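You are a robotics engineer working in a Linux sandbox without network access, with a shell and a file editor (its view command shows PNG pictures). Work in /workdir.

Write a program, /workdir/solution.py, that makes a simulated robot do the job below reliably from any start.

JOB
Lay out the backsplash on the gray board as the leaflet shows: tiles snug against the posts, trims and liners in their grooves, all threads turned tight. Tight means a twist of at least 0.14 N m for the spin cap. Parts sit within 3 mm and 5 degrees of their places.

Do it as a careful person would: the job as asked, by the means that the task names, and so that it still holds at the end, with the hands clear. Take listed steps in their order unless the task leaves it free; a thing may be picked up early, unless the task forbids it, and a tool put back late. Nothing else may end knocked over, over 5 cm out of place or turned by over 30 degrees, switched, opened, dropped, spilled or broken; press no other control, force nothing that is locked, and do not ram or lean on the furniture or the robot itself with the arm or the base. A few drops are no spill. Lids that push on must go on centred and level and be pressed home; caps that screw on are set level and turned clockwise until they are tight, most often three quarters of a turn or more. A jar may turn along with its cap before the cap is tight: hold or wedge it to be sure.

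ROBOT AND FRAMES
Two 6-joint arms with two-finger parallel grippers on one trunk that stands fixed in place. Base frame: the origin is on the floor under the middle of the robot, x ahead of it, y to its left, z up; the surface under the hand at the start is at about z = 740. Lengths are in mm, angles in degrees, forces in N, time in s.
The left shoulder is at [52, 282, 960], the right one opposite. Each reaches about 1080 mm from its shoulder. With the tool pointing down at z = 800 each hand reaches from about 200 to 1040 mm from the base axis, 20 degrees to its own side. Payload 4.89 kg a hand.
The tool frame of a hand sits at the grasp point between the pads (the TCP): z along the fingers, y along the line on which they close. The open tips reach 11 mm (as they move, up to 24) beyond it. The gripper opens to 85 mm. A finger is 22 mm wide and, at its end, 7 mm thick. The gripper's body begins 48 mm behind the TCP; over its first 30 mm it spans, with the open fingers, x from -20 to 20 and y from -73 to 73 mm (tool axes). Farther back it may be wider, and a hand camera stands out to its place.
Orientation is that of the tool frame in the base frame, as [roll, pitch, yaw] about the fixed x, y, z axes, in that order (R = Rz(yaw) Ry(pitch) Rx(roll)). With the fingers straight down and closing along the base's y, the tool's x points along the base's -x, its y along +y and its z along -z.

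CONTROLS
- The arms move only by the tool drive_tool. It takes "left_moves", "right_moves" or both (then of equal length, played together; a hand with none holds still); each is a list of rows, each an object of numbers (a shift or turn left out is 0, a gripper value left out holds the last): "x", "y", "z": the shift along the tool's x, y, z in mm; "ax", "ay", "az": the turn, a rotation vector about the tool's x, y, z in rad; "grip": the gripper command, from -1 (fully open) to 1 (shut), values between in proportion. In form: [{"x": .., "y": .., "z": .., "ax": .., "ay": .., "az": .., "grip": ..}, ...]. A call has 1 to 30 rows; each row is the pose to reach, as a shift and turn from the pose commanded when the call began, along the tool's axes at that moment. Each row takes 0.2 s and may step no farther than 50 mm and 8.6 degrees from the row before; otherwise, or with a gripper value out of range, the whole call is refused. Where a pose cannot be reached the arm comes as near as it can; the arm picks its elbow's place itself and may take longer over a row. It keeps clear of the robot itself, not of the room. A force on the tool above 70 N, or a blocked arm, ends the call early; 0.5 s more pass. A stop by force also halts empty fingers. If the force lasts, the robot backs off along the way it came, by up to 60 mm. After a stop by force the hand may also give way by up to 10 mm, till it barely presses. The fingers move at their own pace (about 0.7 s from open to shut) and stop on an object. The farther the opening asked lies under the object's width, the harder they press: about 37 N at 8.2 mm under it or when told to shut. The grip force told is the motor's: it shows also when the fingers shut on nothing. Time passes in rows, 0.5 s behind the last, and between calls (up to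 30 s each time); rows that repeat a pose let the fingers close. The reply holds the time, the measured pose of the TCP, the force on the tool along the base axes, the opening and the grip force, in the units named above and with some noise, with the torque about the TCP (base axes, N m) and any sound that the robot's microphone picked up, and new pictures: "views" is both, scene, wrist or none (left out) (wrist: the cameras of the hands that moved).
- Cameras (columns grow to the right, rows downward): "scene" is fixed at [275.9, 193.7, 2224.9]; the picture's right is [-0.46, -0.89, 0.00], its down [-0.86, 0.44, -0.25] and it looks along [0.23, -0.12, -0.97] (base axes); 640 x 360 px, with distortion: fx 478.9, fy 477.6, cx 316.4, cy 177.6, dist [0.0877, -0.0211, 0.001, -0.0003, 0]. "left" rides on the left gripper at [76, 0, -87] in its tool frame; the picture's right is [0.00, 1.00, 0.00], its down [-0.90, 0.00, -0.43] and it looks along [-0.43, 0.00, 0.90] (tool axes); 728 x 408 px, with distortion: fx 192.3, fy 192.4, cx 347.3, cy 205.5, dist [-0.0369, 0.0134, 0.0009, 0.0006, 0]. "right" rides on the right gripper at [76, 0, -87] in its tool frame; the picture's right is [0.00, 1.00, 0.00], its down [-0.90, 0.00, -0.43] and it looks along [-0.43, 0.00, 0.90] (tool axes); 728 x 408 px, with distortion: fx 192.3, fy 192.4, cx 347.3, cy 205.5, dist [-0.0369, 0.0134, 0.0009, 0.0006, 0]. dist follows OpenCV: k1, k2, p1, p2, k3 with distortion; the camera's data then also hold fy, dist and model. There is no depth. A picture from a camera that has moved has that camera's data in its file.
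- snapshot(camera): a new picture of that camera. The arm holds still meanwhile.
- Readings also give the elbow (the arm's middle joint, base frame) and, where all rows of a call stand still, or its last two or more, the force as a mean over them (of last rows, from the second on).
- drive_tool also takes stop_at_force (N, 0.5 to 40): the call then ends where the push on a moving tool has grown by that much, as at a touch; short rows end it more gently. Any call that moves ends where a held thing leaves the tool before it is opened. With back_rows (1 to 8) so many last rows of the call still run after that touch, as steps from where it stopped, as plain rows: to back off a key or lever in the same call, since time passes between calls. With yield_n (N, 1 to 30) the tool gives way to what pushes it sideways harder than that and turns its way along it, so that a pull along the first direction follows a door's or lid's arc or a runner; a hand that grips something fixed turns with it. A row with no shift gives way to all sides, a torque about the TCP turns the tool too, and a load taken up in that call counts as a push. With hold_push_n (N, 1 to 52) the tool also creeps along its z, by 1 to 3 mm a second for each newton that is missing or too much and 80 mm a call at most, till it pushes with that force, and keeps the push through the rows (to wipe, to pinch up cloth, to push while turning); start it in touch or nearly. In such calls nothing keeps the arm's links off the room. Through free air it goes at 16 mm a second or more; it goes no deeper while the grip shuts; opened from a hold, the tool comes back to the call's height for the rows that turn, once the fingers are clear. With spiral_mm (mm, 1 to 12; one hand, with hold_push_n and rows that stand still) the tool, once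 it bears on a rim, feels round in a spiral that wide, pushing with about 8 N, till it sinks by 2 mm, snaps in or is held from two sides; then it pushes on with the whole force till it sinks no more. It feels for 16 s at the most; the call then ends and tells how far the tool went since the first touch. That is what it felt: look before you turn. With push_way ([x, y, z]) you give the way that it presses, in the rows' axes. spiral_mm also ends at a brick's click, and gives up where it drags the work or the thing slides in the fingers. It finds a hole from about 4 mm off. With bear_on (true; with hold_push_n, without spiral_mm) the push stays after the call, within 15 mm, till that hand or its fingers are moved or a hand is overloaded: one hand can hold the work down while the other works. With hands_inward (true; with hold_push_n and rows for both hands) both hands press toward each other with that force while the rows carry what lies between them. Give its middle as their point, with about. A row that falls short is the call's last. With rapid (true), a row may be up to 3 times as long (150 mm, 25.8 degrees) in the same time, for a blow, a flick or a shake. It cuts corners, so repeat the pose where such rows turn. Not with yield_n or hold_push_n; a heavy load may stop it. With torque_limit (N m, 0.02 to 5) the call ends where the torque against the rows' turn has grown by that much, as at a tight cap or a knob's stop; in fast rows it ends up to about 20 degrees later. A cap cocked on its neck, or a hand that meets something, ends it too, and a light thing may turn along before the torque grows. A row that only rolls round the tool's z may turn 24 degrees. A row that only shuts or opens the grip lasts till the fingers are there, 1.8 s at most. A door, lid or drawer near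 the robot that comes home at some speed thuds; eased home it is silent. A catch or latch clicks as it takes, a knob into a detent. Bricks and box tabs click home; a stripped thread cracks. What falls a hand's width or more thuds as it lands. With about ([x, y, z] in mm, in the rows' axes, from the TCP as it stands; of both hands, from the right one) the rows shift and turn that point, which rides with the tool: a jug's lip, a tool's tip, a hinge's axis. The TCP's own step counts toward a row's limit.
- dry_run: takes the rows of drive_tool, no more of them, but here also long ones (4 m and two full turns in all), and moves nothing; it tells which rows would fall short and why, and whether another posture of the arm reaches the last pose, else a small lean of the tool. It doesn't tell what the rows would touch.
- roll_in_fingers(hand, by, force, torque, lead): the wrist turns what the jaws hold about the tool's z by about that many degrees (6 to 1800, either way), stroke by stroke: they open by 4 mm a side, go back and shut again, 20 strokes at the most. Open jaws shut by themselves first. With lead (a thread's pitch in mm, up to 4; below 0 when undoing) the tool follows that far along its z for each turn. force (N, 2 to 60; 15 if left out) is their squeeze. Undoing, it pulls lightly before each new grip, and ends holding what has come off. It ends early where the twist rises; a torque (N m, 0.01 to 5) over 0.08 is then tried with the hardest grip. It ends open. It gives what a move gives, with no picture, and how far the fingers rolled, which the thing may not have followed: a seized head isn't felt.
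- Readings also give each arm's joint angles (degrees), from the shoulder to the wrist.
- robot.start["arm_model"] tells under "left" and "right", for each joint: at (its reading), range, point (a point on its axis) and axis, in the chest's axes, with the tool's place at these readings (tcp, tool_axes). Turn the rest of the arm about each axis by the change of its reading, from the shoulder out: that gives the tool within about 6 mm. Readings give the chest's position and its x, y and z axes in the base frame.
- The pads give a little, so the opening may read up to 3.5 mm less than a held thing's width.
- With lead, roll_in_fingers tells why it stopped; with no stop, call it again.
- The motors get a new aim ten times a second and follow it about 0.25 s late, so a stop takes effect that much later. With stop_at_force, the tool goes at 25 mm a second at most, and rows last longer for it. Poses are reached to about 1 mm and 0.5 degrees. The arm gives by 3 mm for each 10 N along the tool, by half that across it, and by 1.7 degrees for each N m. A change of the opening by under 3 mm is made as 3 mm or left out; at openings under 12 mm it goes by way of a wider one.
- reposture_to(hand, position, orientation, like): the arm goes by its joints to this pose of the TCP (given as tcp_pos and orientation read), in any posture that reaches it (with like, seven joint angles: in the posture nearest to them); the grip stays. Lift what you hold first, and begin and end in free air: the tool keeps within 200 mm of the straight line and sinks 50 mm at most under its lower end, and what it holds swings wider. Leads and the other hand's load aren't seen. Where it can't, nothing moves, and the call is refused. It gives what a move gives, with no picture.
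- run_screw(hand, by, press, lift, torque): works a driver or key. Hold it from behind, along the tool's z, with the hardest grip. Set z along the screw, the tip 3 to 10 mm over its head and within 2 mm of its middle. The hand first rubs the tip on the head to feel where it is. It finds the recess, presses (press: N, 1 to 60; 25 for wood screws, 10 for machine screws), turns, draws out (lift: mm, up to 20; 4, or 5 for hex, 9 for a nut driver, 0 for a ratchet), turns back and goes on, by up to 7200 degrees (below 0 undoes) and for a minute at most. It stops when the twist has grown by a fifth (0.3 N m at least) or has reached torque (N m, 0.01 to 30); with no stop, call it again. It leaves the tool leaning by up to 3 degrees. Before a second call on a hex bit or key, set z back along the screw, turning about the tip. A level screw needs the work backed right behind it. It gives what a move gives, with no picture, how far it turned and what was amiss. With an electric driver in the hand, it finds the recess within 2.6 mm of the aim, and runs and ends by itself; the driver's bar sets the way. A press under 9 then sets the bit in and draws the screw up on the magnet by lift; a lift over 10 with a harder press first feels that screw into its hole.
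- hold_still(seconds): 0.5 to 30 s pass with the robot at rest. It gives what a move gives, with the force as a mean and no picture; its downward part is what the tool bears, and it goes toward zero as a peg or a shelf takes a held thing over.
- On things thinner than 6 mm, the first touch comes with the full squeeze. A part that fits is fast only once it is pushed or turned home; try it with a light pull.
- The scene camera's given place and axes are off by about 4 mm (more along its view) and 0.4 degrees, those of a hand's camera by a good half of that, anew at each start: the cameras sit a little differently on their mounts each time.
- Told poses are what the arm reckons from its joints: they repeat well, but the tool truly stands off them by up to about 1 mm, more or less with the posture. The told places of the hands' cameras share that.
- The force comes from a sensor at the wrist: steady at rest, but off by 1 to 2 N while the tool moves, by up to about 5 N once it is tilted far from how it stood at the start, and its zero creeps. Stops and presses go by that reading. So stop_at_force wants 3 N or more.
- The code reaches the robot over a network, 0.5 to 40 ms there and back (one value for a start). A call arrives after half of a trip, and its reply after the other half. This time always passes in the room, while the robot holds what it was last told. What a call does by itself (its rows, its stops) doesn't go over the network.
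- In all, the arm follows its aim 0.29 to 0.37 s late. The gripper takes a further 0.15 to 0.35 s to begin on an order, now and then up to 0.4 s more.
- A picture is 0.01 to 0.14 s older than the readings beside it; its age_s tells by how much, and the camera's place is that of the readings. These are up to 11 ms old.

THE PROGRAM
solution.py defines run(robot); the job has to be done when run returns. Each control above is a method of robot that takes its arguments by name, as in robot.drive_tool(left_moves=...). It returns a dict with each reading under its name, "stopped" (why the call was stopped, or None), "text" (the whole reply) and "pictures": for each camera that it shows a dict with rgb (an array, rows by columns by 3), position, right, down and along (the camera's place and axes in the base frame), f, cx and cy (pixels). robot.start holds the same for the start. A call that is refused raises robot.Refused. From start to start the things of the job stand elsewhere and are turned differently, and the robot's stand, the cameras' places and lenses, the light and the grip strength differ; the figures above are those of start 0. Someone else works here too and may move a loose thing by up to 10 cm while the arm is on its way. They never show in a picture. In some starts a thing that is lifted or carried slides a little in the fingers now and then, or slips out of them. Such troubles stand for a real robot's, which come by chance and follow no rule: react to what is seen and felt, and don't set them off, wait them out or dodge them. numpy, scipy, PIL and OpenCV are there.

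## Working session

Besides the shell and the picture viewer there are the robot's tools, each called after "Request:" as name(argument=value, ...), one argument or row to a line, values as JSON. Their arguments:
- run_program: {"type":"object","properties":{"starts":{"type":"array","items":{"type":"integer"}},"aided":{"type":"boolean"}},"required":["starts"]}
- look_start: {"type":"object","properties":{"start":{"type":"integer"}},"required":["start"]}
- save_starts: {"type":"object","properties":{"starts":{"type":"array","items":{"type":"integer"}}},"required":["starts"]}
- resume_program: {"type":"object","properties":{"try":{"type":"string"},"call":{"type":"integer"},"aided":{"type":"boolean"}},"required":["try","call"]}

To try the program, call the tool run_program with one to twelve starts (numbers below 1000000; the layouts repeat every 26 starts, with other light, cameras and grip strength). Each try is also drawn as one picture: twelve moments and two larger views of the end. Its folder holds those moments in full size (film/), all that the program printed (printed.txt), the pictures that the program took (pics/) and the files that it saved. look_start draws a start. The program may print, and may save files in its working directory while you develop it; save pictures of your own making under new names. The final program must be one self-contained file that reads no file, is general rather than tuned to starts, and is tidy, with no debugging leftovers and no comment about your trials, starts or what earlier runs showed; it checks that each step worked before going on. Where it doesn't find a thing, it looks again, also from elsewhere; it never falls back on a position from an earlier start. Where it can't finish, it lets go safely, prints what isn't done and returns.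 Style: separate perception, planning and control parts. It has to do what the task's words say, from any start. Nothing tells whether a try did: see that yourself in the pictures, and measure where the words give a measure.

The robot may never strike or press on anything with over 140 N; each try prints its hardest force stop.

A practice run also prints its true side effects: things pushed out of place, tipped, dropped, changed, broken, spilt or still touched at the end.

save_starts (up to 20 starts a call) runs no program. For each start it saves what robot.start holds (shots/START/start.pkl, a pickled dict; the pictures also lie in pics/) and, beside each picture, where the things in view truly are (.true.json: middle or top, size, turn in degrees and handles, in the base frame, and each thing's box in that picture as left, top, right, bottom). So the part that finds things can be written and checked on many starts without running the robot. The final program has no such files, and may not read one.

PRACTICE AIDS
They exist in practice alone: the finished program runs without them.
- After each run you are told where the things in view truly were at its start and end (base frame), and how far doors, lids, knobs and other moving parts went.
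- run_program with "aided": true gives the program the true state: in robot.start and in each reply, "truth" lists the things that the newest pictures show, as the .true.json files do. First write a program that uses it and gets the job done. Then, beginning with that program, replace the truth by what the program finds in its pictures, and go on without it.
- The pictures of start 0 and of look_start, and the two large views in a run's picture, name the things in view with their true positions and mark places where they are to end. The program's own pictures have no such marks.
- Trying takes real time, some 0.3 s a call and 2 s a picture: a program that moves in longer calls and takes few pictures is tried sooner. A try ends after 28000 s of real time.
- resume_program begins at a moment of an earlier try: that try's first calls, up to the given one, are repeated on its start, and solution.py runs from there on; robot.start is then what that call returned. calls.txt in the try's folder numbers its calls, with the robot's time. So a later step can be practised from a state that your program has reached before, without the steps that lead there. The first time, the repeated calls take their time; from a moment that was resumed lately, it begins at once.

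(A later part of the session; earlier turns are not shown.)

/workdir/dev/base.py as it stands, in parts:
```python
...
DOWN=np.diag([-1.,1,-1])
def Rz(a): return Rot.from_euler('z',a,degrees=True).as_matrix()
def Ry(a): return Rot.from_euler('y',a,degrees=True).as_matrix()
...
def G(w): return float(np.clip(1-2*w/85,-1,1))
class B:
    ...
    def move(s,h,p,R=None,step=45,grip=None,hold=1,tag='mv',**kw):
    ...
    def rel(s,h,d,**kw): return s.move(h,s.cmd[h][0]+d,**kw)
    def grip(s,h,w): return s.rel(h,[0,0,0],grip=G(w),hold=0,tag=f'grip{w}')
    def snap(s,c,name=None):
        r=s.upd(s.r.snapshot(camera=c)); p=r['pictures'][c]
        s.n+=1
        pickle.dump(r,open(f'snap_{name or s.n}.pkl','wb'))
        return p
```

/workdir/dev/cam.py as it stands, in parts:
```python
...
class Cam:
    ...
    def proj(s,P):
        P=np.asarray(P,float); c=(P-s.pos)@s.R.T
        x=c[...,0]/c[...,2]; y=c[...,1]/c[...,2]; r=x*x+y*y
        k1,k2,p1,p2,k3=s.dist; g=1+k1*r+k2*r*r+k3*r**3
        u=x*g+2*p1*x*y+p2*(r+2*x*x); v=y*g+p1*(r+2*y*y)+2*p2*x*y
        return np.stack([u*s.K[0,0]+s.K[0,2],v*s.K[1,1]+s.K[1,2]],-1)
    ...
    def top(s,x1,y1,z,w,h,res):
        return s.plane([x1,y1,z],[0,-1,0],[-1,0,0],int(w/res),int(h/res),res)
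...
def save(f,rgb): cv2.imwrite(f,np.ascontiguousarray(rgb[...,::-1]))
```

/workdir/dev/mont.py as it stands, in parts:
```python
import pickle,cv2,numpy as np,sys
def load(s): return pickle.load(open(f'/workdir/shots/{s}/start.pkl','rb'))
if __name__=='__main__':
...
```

```bash
cd /workdir; cat > dev/cal1.py <<'E'
import sys; sys.path.insert(0,'/workdir/dev')
from cam import *
from scipy.spatial.transform import Rotation as Rot
from scipy.optimize import least_squares
from scipy.ndimage import gaussian_filter1d
np.set_printoptions(precision=2,suppress=True,linewidth=200)
# board frame: u along x (depth), v along y
rects=[(0,-103,35,35),(0,0,35,35),(0,103,35,35),(-59,0,13,410),(61,0,17,410),(0,212,104,13),(0,-212,104,13),(0,0,210,470)]
def samples():
    P=[];N=[];I=[]
    for k,(cx,cy,a,b) in enumerate(rects):
        for j,(n,h,l) in enumerate((((1,0),a/2,b),((-1,0),a/2,b),((0,1),b/2,a),((0,-1),b/2,a))):
            n=np.array(n,float);t=np.array([-n[1],n[0]])
            for s in np.linspace(-l/2+3,l/2-3,max(2,int(l/5))):
                P.append(np.r_[np.array([cx,cy])+n*h+t*s,0]);N.append(np.r_[n*(1 if k<7 else -1),0]);I.append(k*4+j)
    return np.array(P),np.array(N),np.array(I)
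P,N,I=samples()
def corr(c,q):
    d=Cam.__new__(Cam);d.__dict__.update(c.__dict__)
    d.pos=c.pos+c.R.T@q[:3]; d.R=Rot.from_rotvec(np.radians(q[3:6])).as_matrix()@c.R
    if len(q)>6: d.K=c.K.copy(); d.K[0,0]+=q[6];d.K[1,1]+=q[6]
    return d
def place(b,P): 
    R=Rot.from_euler('z',b[3],degrees=True).as_matrix(); return P@R.T+b[:3],R
def search(img,p,n,r):
    s=np.arange(-r-2,r+2.01,.25); t=np.c_[-n[:,1],n[:,0]]
    pr=0
    for o in(-1,0,1):
        m=(p[:,None]+n[:,None]*s[None,:,None]+o*t[:,None]).astype(np.float32)
        pr=pr+cv2.remap(img,m[...,0],m[...,1],cv2.INTER_CUBIC)/3
    g=gaussian_filter1d(pr,2.5,axis=1,order=1)*4
    k=g[:,8:-8].argmax(1)+8; i=np.arange(len(p))
    a,b,c=g[i,k-1],g[i,k],g[i,k+1]
    return s[k]+.25*np.clip(.5*(a-c)/np.minimum(a-2*b+c,-1e-9),-1,1),b
def run(h,gam,run='runs/005_start0',extra=0,verbose=True):
    cams=[Cam(pickle.load(open(f'{run}/snap_{h}{k}.pkl','rb'))['pictures'][h]) for k in range(7)]
    x=np.r_[679.5,38,752,0,np.zeros(6+extra),0]
    for r in(6,4,2,1.5,1.5):
        obs=[]
        for c in cams:
            d=corr(c,x[4:-1]);W,R=place(x[:4],P);Nw=N@R.T
            p=d.proj(W);T=np.cross(Nw,[0,0,1]);t=d.proj(W+T*.1)-p;t/=np.linalg.norm(t,axis=1)[:,None]
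            n=np.c_[-t[:,1],t[:,0]];n*=np.sign(((d.proj(W+Nw*.1)-p)*n).sum(1))[:,None]
            img=((c.rgb/255.)**gam).mean(2).astype(np.float32)
            o,g=search(img,p,n,r)
            ok=(p[:,0]>8)&(p[:,0]<720)&(p[:,1]>8)&(p[:,1]<232)&(g>.02)&(((d.pos-W)*Nw).sum(1)>0)&((W-d.pos)@d.R[2]>20)
            obs.append((ok,(p+n*o[:,None])[ok],n[ok]))
        def res(x):
            W,_=place(x[:4],P)
            return np.concatenate([((corr(c,x[4:-1]).proj(W[ok])-q)*n).sum(1)+x[-1] for c,(ok,q,n) in zip(cams,obs)])
        s=least_squares(res,x,loss='cauchy',f_scale=r/5);x=s.x
    rr=res(x);print(h,gam,x,'mad',np.median(abs(rr)),len(rr))
    if verbose:
        ii=np.concatenate([I[o[0]] for o in obs])
        print(np.array([np.median(rr[ii==k]) if (ii==k).any() else np.nan for k in range(32)]).reshape(8,4).T)
        for c,(ok,q,n) in zip(cams,obs):
            f=lambda b:((corr(c,x[4:-1]).proj(place(b,P)[0][ok])-q)*n).sum(1)+x[-1]
            s=least_squares(f,x[:4],loss='cauchy',f_scale=.3);print('   view',s.x-x[:4],np.median(abs(s.fun)).round(3))
    return x
if __name__=='__main__':
  for h in('left','right'):
    run(h,1,verbose=False);run(h,2.2);run(h,2.2,extra=1,verbose=False)
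E
python3 dev/cal1.py
```

```text
left 1 [679.43  37.94 753.52  -0.05  -0.62   0.61  -1.2   -0.1    0.03  -0.07  -0.23] mad 0.2515413352253124 1684
left 2.2 [679.4   37.93 753.55  -0.05  -0.58   0.61  -1.26  -0.11   0.04  -0.06  -0.07] mad 0.2724423083634649 1683
[[  nan   nan   nan  0.61   nan   nan   nan -0.18]
 [-0.19 -0.13 -0.3  -1.38  0.31 -0.7  -0.63 -0.09]
 [-0.18 -0.42 -0.66   nan   nan   nan  1.31 -0.04]
 [-0.64 -0.41 -0.15   nan   nan  0.95   nan -0.14]]
   view [0.06 0.14 0.04 0.01] 0.138
   view [ 0.06 -0.16  0.15  0.01] 0.284
   view [-0.04 -0.37  0.3   0.01] 0.339
   view [-0.06 -1.27  0.09 -0.01] 0.226
   view [-0.09  1.38 -0.29 -0.03] 0.214
   view [-0.14  0.49 -0.1  -0.02] 0.19
   view [-0.09  0.14 -0.2   0.  ] 0.26
left 2.2 [679.4   37.97 753.46  -0.08  -0.55   0.63  -0.93  -0.12   0.04  -0.09  -0.29  -0.1 ] mad 0.2719175188818353 1684
right 1 [680.37  40.44 750.72  -0.1    1.36  -0.33   3.83  -0.03   0.36  -0.19  -0.45] mad 0.2043935149044876 1582
right 2.2 [680.33  40.43 750.75  -0.09   1.46  -0.3    3.75  -0.04   0.37  -0.17  -0.15] mad 0.21870058400134865 1583
[[  nan   nan   nan  0.52   nan   nan   nan -0.27]
 [-0.33 -0.15 -0.23   nan  0.2  -0.82 -0.84 -0.1 ]
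 [-0.11 -0.2   0.03   nan   nan   nan  0.92 -0.03]
 [-0.25 -0.39 -0.17   nan   nan  0.76   nan -0.04]]
   view [ 0.05 -0.08 -0.03 -0.  ] 0.075
   view [0.01 0.11 0.   0.01] 0.127
   view [ 0.13 -0.14  0.07 -0.05] 0.177
   view [-0.11 -1.11 -0.41 -0.06] 0.207
   view [-0.29  0.67 -0.38 -0.07] 0.225
   view [-0.1   0.08  0.1  -0.04] 0.221
   view [-0.04  0.03 -0.06 -0.01] 0.276
right 2.2 [680.33  40.45 750.72  -0.12   1.51  -0.29   3.95  -0.05   0.38  -0.2   -0.23  -0.18] mad 0.21667300101009324 1582
```

```bash
cd /workdir; cat > dev/cal2.py <<'E'
from cal1 import *
import cal1
def placeb(b,P):
    R=Rot.from_euler('zxy',b[3:6],degrees=True).as_matrix(); return P@R.T+b[:3],R
# symmetric geometry groups: edge id -> param
grp={}
for k in range(3):
    for j in range(4): grp[k*4+j]=0
names=['pocket','front_in','front_out','long_end','back_out','back_in','side_end','side_out','side_in','outx','outy']
grp.update({12:1,13:2,14:3,15:3,16:4,17:5,18:3,19:3,20:6,21:6,24:6,25:6,22:7,27:7,23:8,26:8,28:9,29:9,30:10,31:10})
Gi=np.array([grp[i] for i in I])
def go(hs,gam,tilt=1,usebias=0,allv=False):
    cams=[(a,Cam(pickle.load(open(f'runs/005_start0/snap_{h}{k}.pkl','rb'))['pictures'][h])) for a,h in enumerate(hs) for k in range(7)]
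    x=np.r_[np.tile(np.r_[679.5,38.5,752,0,0,0,np.zeros(6),0],len(hs)),np.zeros(11)]
    for r in(6,4,2,1.5,1.5):
        obs=[]
        for a,c in cams:
            y=x[a*13:a*13+13];d=corr(c,y[6:12]);W,R=placeb(y,P+N*x[-11:][Gi][:,None]);Nw=N@R.T
            p=d.proj(W);T=np.cross(Nw,[0,0,1]);t=d.proj(W+T*.1)-p;t/=np.linalg.norm(t,axis=1)[:,None]
            n=np.c_[-t[:,1],t[:,0]];n*=np.sign(((d.proj(W+Nw*.1)-p)*n).sum(1))[:,None]
            img=((c.rgb/255.)**gam).mean(2).astype(np.float32)
            o,g=search(img,p,n,r)
            ok=(p[:,0]>8)&(p[:,0]<720)&(p[:,1]>8)&(p[:,1]<232)&(g>.02)&((((d.pos-W)*Nw).sum(1)>0)|allv)&((W-d.pos)@d.R[2]>20)
            obs.append((ok,(p+n*o[:,None])[ok],n[ok]))
        def res(x):
            out=[]
            for (a,c),(ok,q,n) in zip(cams,obs):
                y=x[a*13:a*13+13];W,_=placeb(y,P+N*x[-11:][Gi][:,None])
                out+=[((corr(c,y[6:12]).proj(W[ok])-q)*n).sum(1)+y[12]*usebias]
            return np.concatenate(out+[x[-11:]*.05]+[x[a*13+4:a*13+6]*(0.01 if tilt else 1000) for a in range(len(hs))])
        s=least_squares(res,x,loss='cauchy',f_scale=r/8);x=s.x
    rr=res(x);print(gam,'mad',np.median(abs(rr)),len(rr));print(x[:-11].reshape(-1,13));print(dict(zip(names,x[-11:].round(2).tolist())))
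    v=[]
    for (a,c),(ok,q,n) in zip(cams,obs):
        y=x[a*13:a*13+13]
        f=lambda b:((corr(c,y[6:12]).proj(placeb(np.r_[b,y[4:6]],P+N*x[-11:][Gi][:,None])[0][ok])-q)*n).sum(1)+y[12]*usebias
        s=least_squares(f,y[:4],loss='cauchy',f_scale=.3);v.append(np.r_[s.x-y[:4],np.median(abs(s.fun))])
    print(np.array(v).T)
go(['left','right'],2.2,1,1)
go(['left','right'],2.2,1,1,True)
go(['left','right'],1,1,1,True)
E
cd dev; cp cal2.py c.py; cd ..; PYTHONPATH=dev python3 dev/cal2.py; rm dev/c.py
```

```text
Traceback (most recent call last):
  File "/workdir/dev/cal2.py", line 1, in <module>
    from cal1 import *
  File "/workdir/dev/cal1.py", line 2, in <module>
    from cam import *
  File "/workdir/dev/cam.py", line 1, in <module>
    import numpy as np, cv2, json, pickle
ModuleNotFoundError: No module named 'cv2'
```

```bash
cd /workdir; python3 dev/cal2.py
```

```text
2.2 mad 0.09178577203945905 3280
[[679.3   38.17 753.65  -0.04  -0.08  -0.09  -0.38   0.06  -1.07   0.03   0.07  -0.04   0.1 ]
 [680.25  40.31 750.94  -0.04   0.01  -0.04   1.43  -0.55   3.9    0.03   0.37  -0.1    0.06]]
{'pocket': 0.03, 'front_in': -0.65, 'front_out': 0.78, 'long_end': 0.0, 'back_out': 0.0, 'back_in': -0.62, 'side_end': 0.38, 'side_out': 0.0, 'side_in': -0.87, 'outx': 0.17, 'outy': 0.22}
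[[ 0.04  0.02  0.1   0.07 -0.07 -0.13 -0.05 -0.05  0.    0.19  0.02 -0.18 -0.03  0.  ]
 [ 0.08 -0.09 -0.49 -0.84  0.12  0.14  0.06 -0.15  0.13  0.16  0.02 -0.28 -0.01  0.02]
 [-0.02  0.08 -0.04  0.06  0.   -0.01 -0.12 -0.01 -0.04  0.1  -0.08 -0.06  0.09  0.  ]
 [-0.    0.02 -0.05 -0.04 -0.05 -0.05  0.02  0.01  0.02 -0.04 -0.06 -0.05 -0.05 -0.01]
 [ 0.07  0.07  0.06  0.08  0.07  0.06  0.1   0.08  0.07  0.06  0.06  0.06  0.07  0.06]]
2.2 mad 0.11154445351642943 5679
[[679.31  38.06 753.65  -0.02  -0.07  -0.09  -0.42   0.01  -0.97   0.06   0.06  -0.03   0.02]
 [680.25  40.2  750.96  -0.03   0.02  -0.03   1.41  -0.49   4.     0.02   0.36  -0.09  -0.  ]]
{'pocket': -0.0, 'front_in': -0.57, 'front_out': 0.79, 'long_end': 0.21, 'back_out': 0.72, 'back_in': -0.52, 'side_end': 0.36, 'side_out': 1.04, 'side_in': -0.7, 'outx': 0.31, 'outy': 0.39}
[[ 0.04  0.02  0.11  0.05 -0.08 -0.15 -0.04 -0.03 -0.    0.23 -0.   -0.17 -0.02 -0.  ]
 [ 0.06 -0.07 -0.55 -0.86  0.11  0.29  0.08 -0.18  0.16  0.14  0.03 -0.29  0.09  0.02]
 [-0.05  0.07 -0.02 -0.02 -0.1   0.   -0.12 -0.02 -0.05  0.17 -0.09 -0.09  0.15 -0.01]
 [-0.    0.02 -0.05 -0.04 -0.05 -0.06  0.02  0.    0.02 -0.05 -0.05 -0.05 -0.05 -0.  ]
 [ 0.11  0.1   0.08  0.09  0.1   0.07  0.12  0.09  0.1   0.08  0.08  0.08  0.08  0.08]]
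1 mad 0.11013249410371442 5680
[[679.33  38.1  753.6   -0.03  -0.07  -0.09  -0.4    0.07  -0.96   0.03   0.07  -0.05  -0.1 ]
 [680.27  40.21 750.9   -0.04   0.02  -0.06   1.43  -0.46   4.02   0.01   0.37  -0.1   -0.29]]
{'pocket': -0.03, 'front_in': -0.64, 'front_out': 0.78, 'long_end': 0.17, 'back_out': 0.65, 'back_in': -0.53, 'side_end': 0.32, 'side_out': 1.0, 'side_in': -0.77, 'outx': 0.21, 'outy': 0.28}
[[ 0.03  0.02  0.12  0.06 -0.07 -0.15 -0.03 -0.04  0.    0.22  0.02 -0.15 -0.02  0.  ]
 [ 0.06 -0.06 -0.61 -0.9   0.06  0.27  0.07 -0.18  0.16  0.17  0.04 -0.29  0.11  0.02]
 [-0.05  0.08 -0.04 -0.04 -0.06 -0.   -0.12 -0.02 -0.04  0.14 -0.09 -0.06  0.15 -0.01]
 [-0.    0.02 -0.06 -0.04 -0.05 -0.05  0.02  0.    0.02 -0.06 -0.06 -0.05 -0.05  0.  ]
 [ 0.1   0.1   0.09  0.09  0.1   0.07  0.09  0.09  0.11  0.08  0.08  0.08  0.08  0.09]]
```

```bash
cd /workdir; cat dev/base.py > solution.py; cat >> solution.py <<'E'
def ext(w): return -32.2+np.sqrt(57**2-(w/2-5.5)**2)
def run(robot):
    b=B(robot)
    print([t for t in robot.start['truth'] if 'cap' in t['name']])
    def grab(h,name,x,y,yaw,w,tip,op):
        R=Rz(yaw)@DOWN
        b.move(h,[x,y,880],R,grip=G(op)); b.move(h,[x,y,820]); b.snap(h,name+'_a')
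        b.move(h,[x,y,tip+ext(w)],step=10); b.snap(h,name+'_b')
        b.grip(h,0); b.snap(h,name+'_c')
        b.rel(h,[0,0,30]); r=b.snap(h,name+'_d')
        print([t for t in b.last['truth'] if name[:3] in t['name'] and abs(t['centre'][0]-x)+abs(t['centre'][1]-y)<20])
        b.rel(h,[0,0,-30],step=10); b.grip(h,op); b.move(h,[x,y,880])
    h='left'
    b.move(h,[600,512,850],DOWN); b.move(h,[680,512,810],Ry(-40)@DOWN); b.snap(h,'post_s'); b.move(h,[660,512,850]); b.move(h,[660,512,880],DOWN)
    grab(h,'post',655,512,20,8,758,40)
    grab(h,'tile',496,253,21,50,743,70)
    grab(h,'trim',930,453,12,12,756,40)
    b.move(h,[860,440,870],DOWN);b.move(h,[870,440,820],Ry(-40)@DOWN); b.snap(h,'trim_s');b.move(h,[860,440,880]);
    b.move(h,[700,400,950],DOWN)
    h='right'
    b.move(h,[400,-208,850],DOWN); b.move(h,[435,-208,810],Ry(-40)@DOWN); b.snap(h,'cap_s'); b.move(h,[420,-208,850]); b.move(h,[420,-208,880],DOWN)
    grab(h,'cap',410,-208,94,22,750,50)
    b.move(h,[800,-150,900],DOWN)
    grab(h,'liner',901,-96,80,16,756,40)
    b.move(h,[880,-230,880],Rz(80)@DOWN);b.move(h,[880,-200,820],Rz(80)@Ry(-30)@DOWN); b.snap(h,'liner_s');b.move(h,[880,-200,880])
    b.move(h,[822,14,900],Rz(95)@DOWN)
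    grab(h,'long',822,14,95,12,756,30)
E
```

```text
(no output)
```

Request:
run_program(
  starts=[0],
  aided=true,
)

```text
start 0: the program ran to its end; ended at 108 s after 93 calls; force stops 0; side effects: none; picture: runs/006_start0/film.png
truly, at the start (base frame, mm): leveling post middle [655.0, 512.0, 758.0], turned -70.0 degrees; leveling post middle [734.0, 496.0, 758.0], turned 127.0 degrees; leveling post middle [819.0, 488.0, 758.0], turned -54.0 degrees; teal glazed tile middle [672.0, 360.0, 746.0], turned -90.0 degrees; white glazed tile middle [748.0, -267.0, 746.0], turned 88.0 degrees; white glazed tile middle [496.0, 253.0, 746.0], turned 21.0 degrees; yellow glazed tile middle [676.0, -253.0, 746.0], turned -85.0 degrees; white glazed tile middle [842.0, 346.0, 746.0], turned 64.0 degrees; yellow glazed tile middle [614.0, -415.0, 746.0], turned 134.0 degrees; teal glazed tile middle [749.0, 355.0, 746.0], turned -82.0 degrees; teal glazed tile middle [891.0, -295.0, 746.0], turned -82.0 degrees; brass edge trim middle [822.0, 14.0, 752.0], turned -85.0 degrees; pencil liner middle [911.0, 141.0, 752.0], turned -99.0 degrees; short end trim middle [930.0, 453.0, 752.0], turned -168.0 degrees; pencil liner middle [901.0, -96.0, 752.0], turned -100.0 degrees; short end trim middle [1031.0, -158.0, 752.0], turned 11.0 degrees
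truly, at the end (base frame, mm): leveling post middle [655.0, 513.0, 758.0], turned -71.0 degrees; leveling post middle [819.0, 488.0, 758.0], turned -54.0 degrees; teal glazed tile middle [672.0, 360.0, 746.0], turned -90.0 degrees; white glazed tile middle [748.0, -267.0, 746.0], turned 88.0 degrees; white glazed tile middle [496.0, 254.0, 746.0], turned 21.0 degrees; yellow glazed tile middle [676.0, -253.0, 746.0], turned -85.0 degrees; white glazed tile middle [842.0, 346.0, 746.0], turned 64.0 degrees; yellow glazed tile middle [614.0, -415.0, 746.0], turned 134.0 degrees; teal glazed tile middle [749.0, 355.0, 746.0], turned -82.0 degrees; teal glazed tile middle [891.0, -295.0, 746.0], turned -82.0 degrees; brass edge trim middle [822.0, 14.0, 752.0], turned -85.0 degrees; pencil liner middle [911.0, 141.0, 752.0], turned -99.0 degrees; short end trim middle [930.0, 453.0, 752.0], turned -168.0 degrees; pencil liner middle [901.0, -96.0, 752.0], turned -100.0 degrees; short end trim middle [1031.0, -158.0, 752.0], turned 11.0 degrees; spin cap middle [831.0, -455.0, 753.0], turned 49.0 degrees
, 0.6] T [0.03, 0.03, -0.01] gap 39.5 0.1  81.3
mv r [900.9 -96.4 781.1] err [-0.1  -0.4   0.35] [-0.08  0.12 -0.3 ] F [-0.1, 0.4, 0.6] T [-0.08, -0.01, -0.02] gap 39.5 0.1  83.1
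grip0 r [900.9 -96.4 781.2] err [-0.1  -0.4   0.45] [-0.06  0.21 -0.2 ] F [-0.1, 0.2, 0.8] T [-0.05, -0.01, 0.02] gap 16.0 37.0  84.6
mv r [901.3 -96.1 811.1] err [ 0.3  -0.1   0.35] [-0.08  0.12 -0.3 ] F [-0.1, -0.2, -1.8] T [0.01, -0.02, -0.03] gap 16.0 37.1  85.7
[{'name': 'pencil liner', 'centre': [902.0, -96.0, 782.0], 'size': [203.0, 16.0, 24.0], 'yaw': -100.0, 'tilt': 0, 'foot_top_z': [770.0, 794.0]}]
mv r [901.1 -96.1 780.8] err [ 0.1  -0.1   0.05] [-0.08  0.12 -0.3 ] F [0.0, -0.1, -0.3] T [0.04, -0.01, -0.01] gap 16.0 36.6  87.2
grip40 r [901.1 -96.  780.8] err [0.1  0.   0.05] [-0.08  0.12 -0.3 ] F [0.0, -0.4, 0.8] T [0.03, -0.01, -0.01] gap 40.5 0.1  88.5
mv r [901.5 -96.  880. ] err [0.5 0.  0. ] [-0.08  0.12 -0.3 ] F [-0.1, -0.2, 0.5] T [-0.01, -0.03, -0.02] gap 40.5 0.0  90.0
mv r [ 880.4 -230.3  880. ] err [ 0.4 -0.3  0. ] [ 0.02  0.1  -0.3 ] F [0.1, 0.3, 0.7] T [-0.05, 0.03, -0.01] gap 40.5 0.2  91.7
mv r [ 880.  -199.7  820.1] err [0.  0.3 0.1] [-0.11 -0.07 -0.05] F [-0.1, -0.3, 1.7] T [-0.09, 0.0, 0.01] gap 40.5 0.0  93.4
mv r [ 879.9 -199.9  880.1] err [-0.1  0.1  0.1] [-0.11 -0.07 -0.05] F [0.2, 0.1, 1.4] T [-0.13, 0.02, 0.01] gap 40.5 0.1  94.7
mv r [821.7  14.2 900. ] err [-0.3  0.2  0. ] [-0.02  0.2  -0.  ] F [-0.2, -0.4, 0.4] T [0.04, -0.04, -0.01] gap 40.5 0.0  96.6
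mv r [821.9  13.5 880.1] err [-0.1 -0.5  0.1] [-0.02  0.2  -0.  ] F [-0.1, -0.1, 0.7] T [0.01, -0.02, -0.01] gap 30.5 0.0  98.3
mv r [822.   13.9 820.3] err [ 0.  -0.1  0.3] [-0.03  0.3  -0.  ] F [0.0, -0.2, 0.8] T [0.0, -0.01, 0.0] gap 30.5 0.1  99.6
mv r [822.1  14.  781.1] err [0.1 0.  0.3] [-0.03  0.3  -0.  ] F [0.0, -0.1, 0.8] T [-0.02, -0.01, -0.01] gap 30.5 0.2  101.3
grip0 r [822.2  14.  781. ] err [0.2 0.  0.2] [-0.02  0.2  -0.  ] F [0.2, 0.1, 0.9] T [-0.04, -0.02, -0.01] gap 12.0 36.5  102.8
mv r [822.   13.9 811. ] err [ 0.  -0.1  0.2] [-0.01  0.1  -0.  ] F [-0.2, 0.2, -2.0] T [-0.06, -0.04, 0.0] gap 12.0 36.9  104.0
[]
mv r [822.1  13.8 780.8] err [ 0.1 -0.2  0. ] [-0.  0. -0.] F [0.2, -0.4, 0.1] T [0.02, 0.04, 0.01] gap 12.0 37.1  105.5
grip30 r [822.1  13.8 780.8] err [ 0.1 -0.2  0. ] [-0.  0. -0.] F [0.1, -0.2, 1.1] T [0.01, -0.01, -0.01] gap 30.5 0.0  106.8
mv r [822.2  13.8 880.6] err [ 0.2 -0.2  0.6] [-0.  0. -0.] F [-0.1, -0.4, 0.1] T [0.03, -0.01, -0.01] gap 30.5 0.0  108.2
```

```bash
cd /workdir; grep -A0 "grip0\|^\[" runs/006_start0/printed.txt | cut -c1-200; grep -A1 grip0 runs/006_start0/printed.txt | grep ^mv | cut -c1-170; python3 - <<'E'
import sys; sys.path.insert(0,'dev')
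from cam import *
def L(n):
    r=pickle.load(open(f'runs/006_start0/snap_{n}.pkl','rb'));return list(r['pictures'].values())[0]['rgb'][::-1,::-1]
def Z(n,x,y,w,h,s): return cv2.resize(L(n)[y:y+h,x:x+w],None,fx=s,fy=s,interpolation=cv2.INTER_CUBIC)
save('tmp/a.png',np.vstack([np.hstack([Z(n,320,y,120,120,4) for n,y in(('post_s',225),('post_b',140),('post_d',130))]),np.hstack([Z(n,320,y,120,120,4) for n,y in(('cap_s',225),('cap_b',140),('cap_d',130))])]))
save('tmp/b.png',np.vstack([np.hstack([Z(n,260,110,240,298,1.6) for n in r]) for r in(('tile_a','tile_d','trim_s','trim_d'),('liner_s','liner_d','long_a','long_d'))]))
E
```

```text
[]
--
grip0 l [655.1 512.  783.2] err [0.1  0.   0.42] [ 0.03 -0.09  0.  ] F [1.1, -0.4, 0.6] T [0.05, 0.16, 0.01] gap 7.5 37.2  14.3
--
[{'name': 'leveling post', 'centre': [655.0, 513.0, 789.0], 'size': [34.0, 34.0, 37.0], 'yaw': -70.0, 'tilt': 0, 'foot_top_z': [770.0, 807.0]}]
--
grip0 l [496.1 253.  765.1] err [0.1  0.   0.74] [0.  0.  0.1] F [-0.5, -0.8, -1.2] T [0.1, -0.05, 0.0] gap 50.0 36.5  27.8
--
[{'name': 'white glazed tile', 'centre': [496.0, 254.0, 776.0], 'size': [100.0, 50.0, 12.0], 'yaw': 21.0, 'tilt': 0, 'foot_top_z': [770.0, 782.0]}]
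--
grip0 l [930.1 452.8 781. ] err [ 0.1 -0.2  0.2] [-0.2  -0.04  0.2 ] F [-0.3, -0.6, 0.4] T [0.08, 0.03, -0.01] gap 12.5 36.9  40.8
--
[{'name': 'short end trim', 'centre': [929.0, 454.0, 782.0], 'size': [103.0, 12.0, 24.0], 'yaw': -168.0, 'tilt': 4, 'foot_top_z': [770.0, 794.0]}]
--
grip0 r [ 410.  -207.8  774.8] err [0.   0.2  0.27] [-0.11  0.09 -0.  ] F [0.2, -0.2, 0.8] T [0.05, 0.01, -0.01] gap 22.0 37.4  68.3
--
[{'name': 'spin cap', 'centre': [410.0, -208.0, 783.0], 'size': [38.0, 38.0, 27.0], 'yaw': 94.0, 'tilt': 0, 'foot_top_z': [770.0, 797.0]}]
--
grip0 r [900.9 -96.4 781.2] err [-0.1  -0.4   0.45] [-0.06  0.21 -0.2 ] F [-0.1, 0.2, 0.8] T [-0.05, -0.01, 0.02] gap 16.0 37.0  84.6
--
[{'name': 'pencil liner', 'centre': [902.0, -96.0, 782.0], 'size': [203.0, 16.0, 24.0], 'yaw': -100.0, 'tilt': 0, 'foot_top_z': [770.0, 794.0]}]
--
grip0 r [822.2  14.  781. ] err [0.2 0.  0.2] [-0.02  0.2  -0.  ] F [0.2, 0.1, 0.9] T [-0.04, -0.02, -0.01] gap 12.0 36.5  102.8
--
[]
mv l [655.1 511.8 813.1] err [ 0.1  -0.2   0.32] [ 0.03 -0.09  0.  ] F [0.9, -0.6, -0.4] T [0.08, 0.13, -0.02] gap 7.5 36.9  15.4
mv l [496.3 253.2 794.6] err [0.3  0.2  0.24] [0.  0.  0.1] F [0.7, -0.5, -2.3] T [0.07, 0.1, 0.0] gap 50.0 36.7  28.9
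mv l [930.3 453.2 810.9] err [0.3 0.2 0.1] [-0.2  -0.04  0.2 ] F [-0.3, 0.2, -1.4] T [-0.04, -0.04, -0.01] gap 12.0 37.1  41.9
mv r [ 409.5 -207.9  804.4] err [-0.5   0.1  -0.13] [-0.11  0.09 -0.  ] F [0.5, 0.0, -0.3] T [-0.01, 0.08, -0.02] gap 22.0 36.5  69.4
mv r [901.3 -96.1 811.1] err [ 0.3  -0.1   0.35] [-0.08  0.12 -0.3 ] F [-0.1, -0.2, -1.8] T [0.01, -0.02, -0.03] gap 16.0 37.1  85.7
mv r [822.   13.9 811. ] err [ 0.  -0.1  0.2] [-0.01  0.1  -0.  ] F [-0.2, 0.2, -2.0] T [-0.06, -0.04, 0.0] gap 12.0 36.9  104.0
```

View /workdir/tmp/a.png

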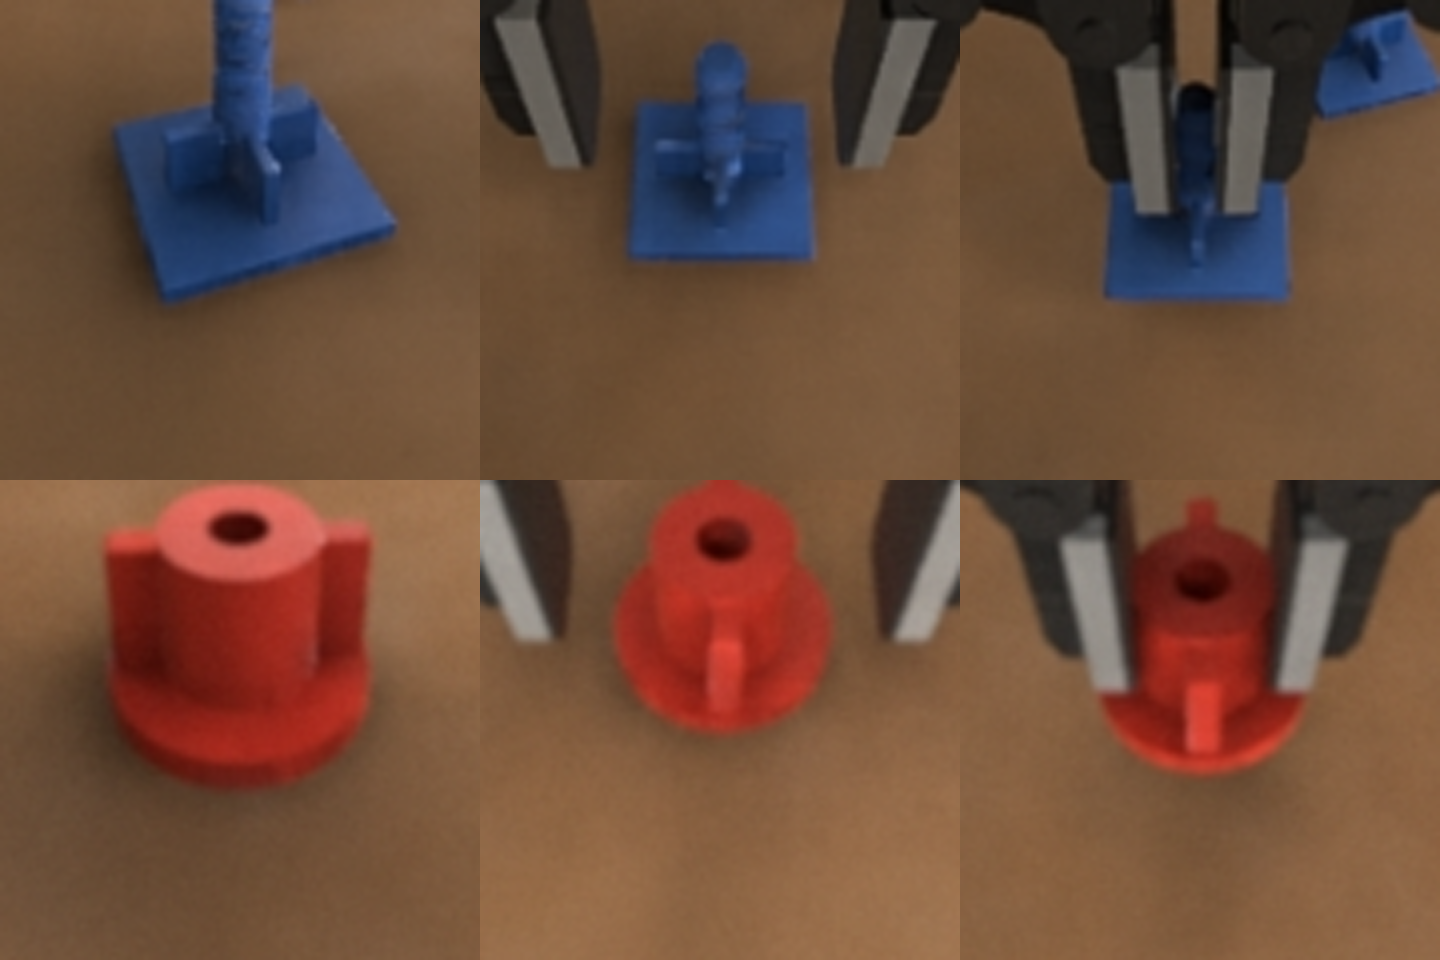

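View /workdir/tmp/b.png

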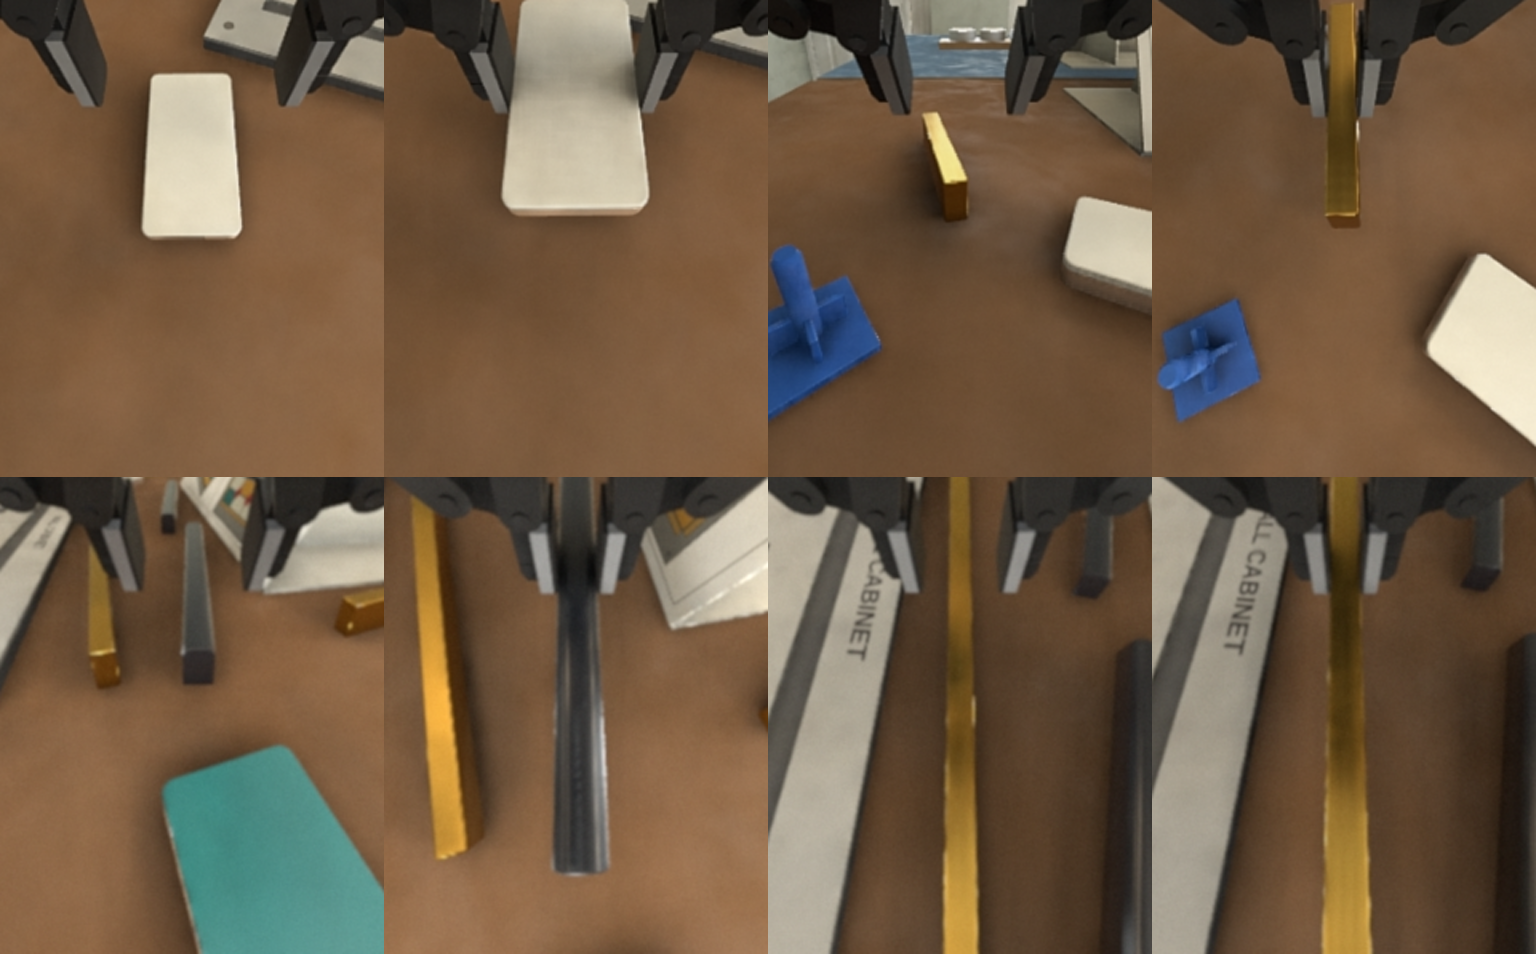

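Request:
save_starts(
  starts=[26,27,28,29,30,31,32,33,34,35,36,37,38,39,40,41,42,43,44,45],
)

```text
shots/26: start.pkl, pics/000_scene.true.json, pics/000_right.true.json, pics/000_left.true.json
shots/27: start.pkl, pics/000_scene.true.json, pics/000_right.true.json, pics/000_left.true.json
shots/28: start.pkl, pics/000_scene.true.json, pics/000_right.true.json, pics/000_left.true.json
shots/29: start.pkl, pics/000_scene.true.json, pics/000_right.true.json, pics/000_left.true.json
shots/30: start.pkl, pics/000_scene.true.json, pics/000_right.true.json, pics/000_left.true.json
shots/31: start.pkl, pics/000_scene.true.json, pics/000_right.true.json, pics/000_left.true.json
shots/32: start.pkl, pics/000_scene.true.json, pics/000_right.true.json, pics/000_left.true.json
shots/33: start.pkl, pics/000_scene.true.json, pics/000_right.true.json, pics/000_left.true.json
shots/34: start.pkl, pics/000_scene.true.json, pics/000_right.true.json, pics/000_left.true.json
shots/35: start.pkl, pics/000_scene.true.json, pics/000_right.true.json, pics/000_left.true.json
shots/36: start.pkl, pics/000_scene.true.json, pics/000_right.true.json, pics/000_left.true.json
shots/37: start.pkl, pics/000_scene.true.json, pics/000_right.true.json, pics/000_left.true.json
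shots/38: start.pkl, pics/000_scene.true.json, pics/000_right.true.json, pics/000_left.true.json
shots/39: start.pkl, pics/000_scene.true.json, pics/000_right.true.json, pics/000_left.true.json
shots/40: start.pkl, pics/000_scene.true.json, pics/000_right.true.json, pics/000_left.true.json
shots/41: start.pkl, pics/000_scene.true.json, pics/000_right.true.json, pics/000_left.true.json
shots/42: start.pkl, pics/000_scene.true.json, pics/000_right.true.json, pics/000_left.true.json
shots/43: start.pkl, pics/000_scene.true.json, pics/000_right.true.json, pics/000_left.true.json
shots/44: start.pkl, pics/000_scene.true.json, pics/000_right.true.json, pics/000_left.true.json
shots/45: start.pkl, pics/000_scene.true.json, pics/000_right.true.json, pics/000_left.true.json
```

```bash
cd /workdir; python3 - <<'E'
import sys; sys.path.insert(0,'dev')
from cam import *
ims=[];D=[]
for s in range(46):
    st=pickle.load(open(f'shots/{s}/start.pkl','rb'))
    for h in('left','right'):
        im=st['pictures'][h]['rgb']
        c=Cam(st['pictures'][h]); t=c.top(560,250,740,500,120,4).reshape(-1,3); t=t[t.sum(1)>0]; m=np.median(t,0)
        D.append((s,h,m,im))
M=np.array([d[2] for d in D]); 
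L=M.sum(1);rb=M[:,0]/M[:,2]
idx=list(np.argsort(L)[:3])+list(np.argsort(L)[-3:])+list(np.argsort(rb)[:3])+list(np.argsort(rb)[-3:])
for i in idx:
    im=np.ascontiguousarray(D[i][3][::-1,::-1][60:,64:-64]); cv2.putText(im,f'{D[i][0]} {D[i][1]} {D[i][2]}',(5,340),0,.6,(255,255,0),1); ims.append(im)
save('tmp/a.png',np.vstack([np.hstack(ims[i:i+3]) for i in(0,3,6,9)]))
E
```

```text
(no output)
```

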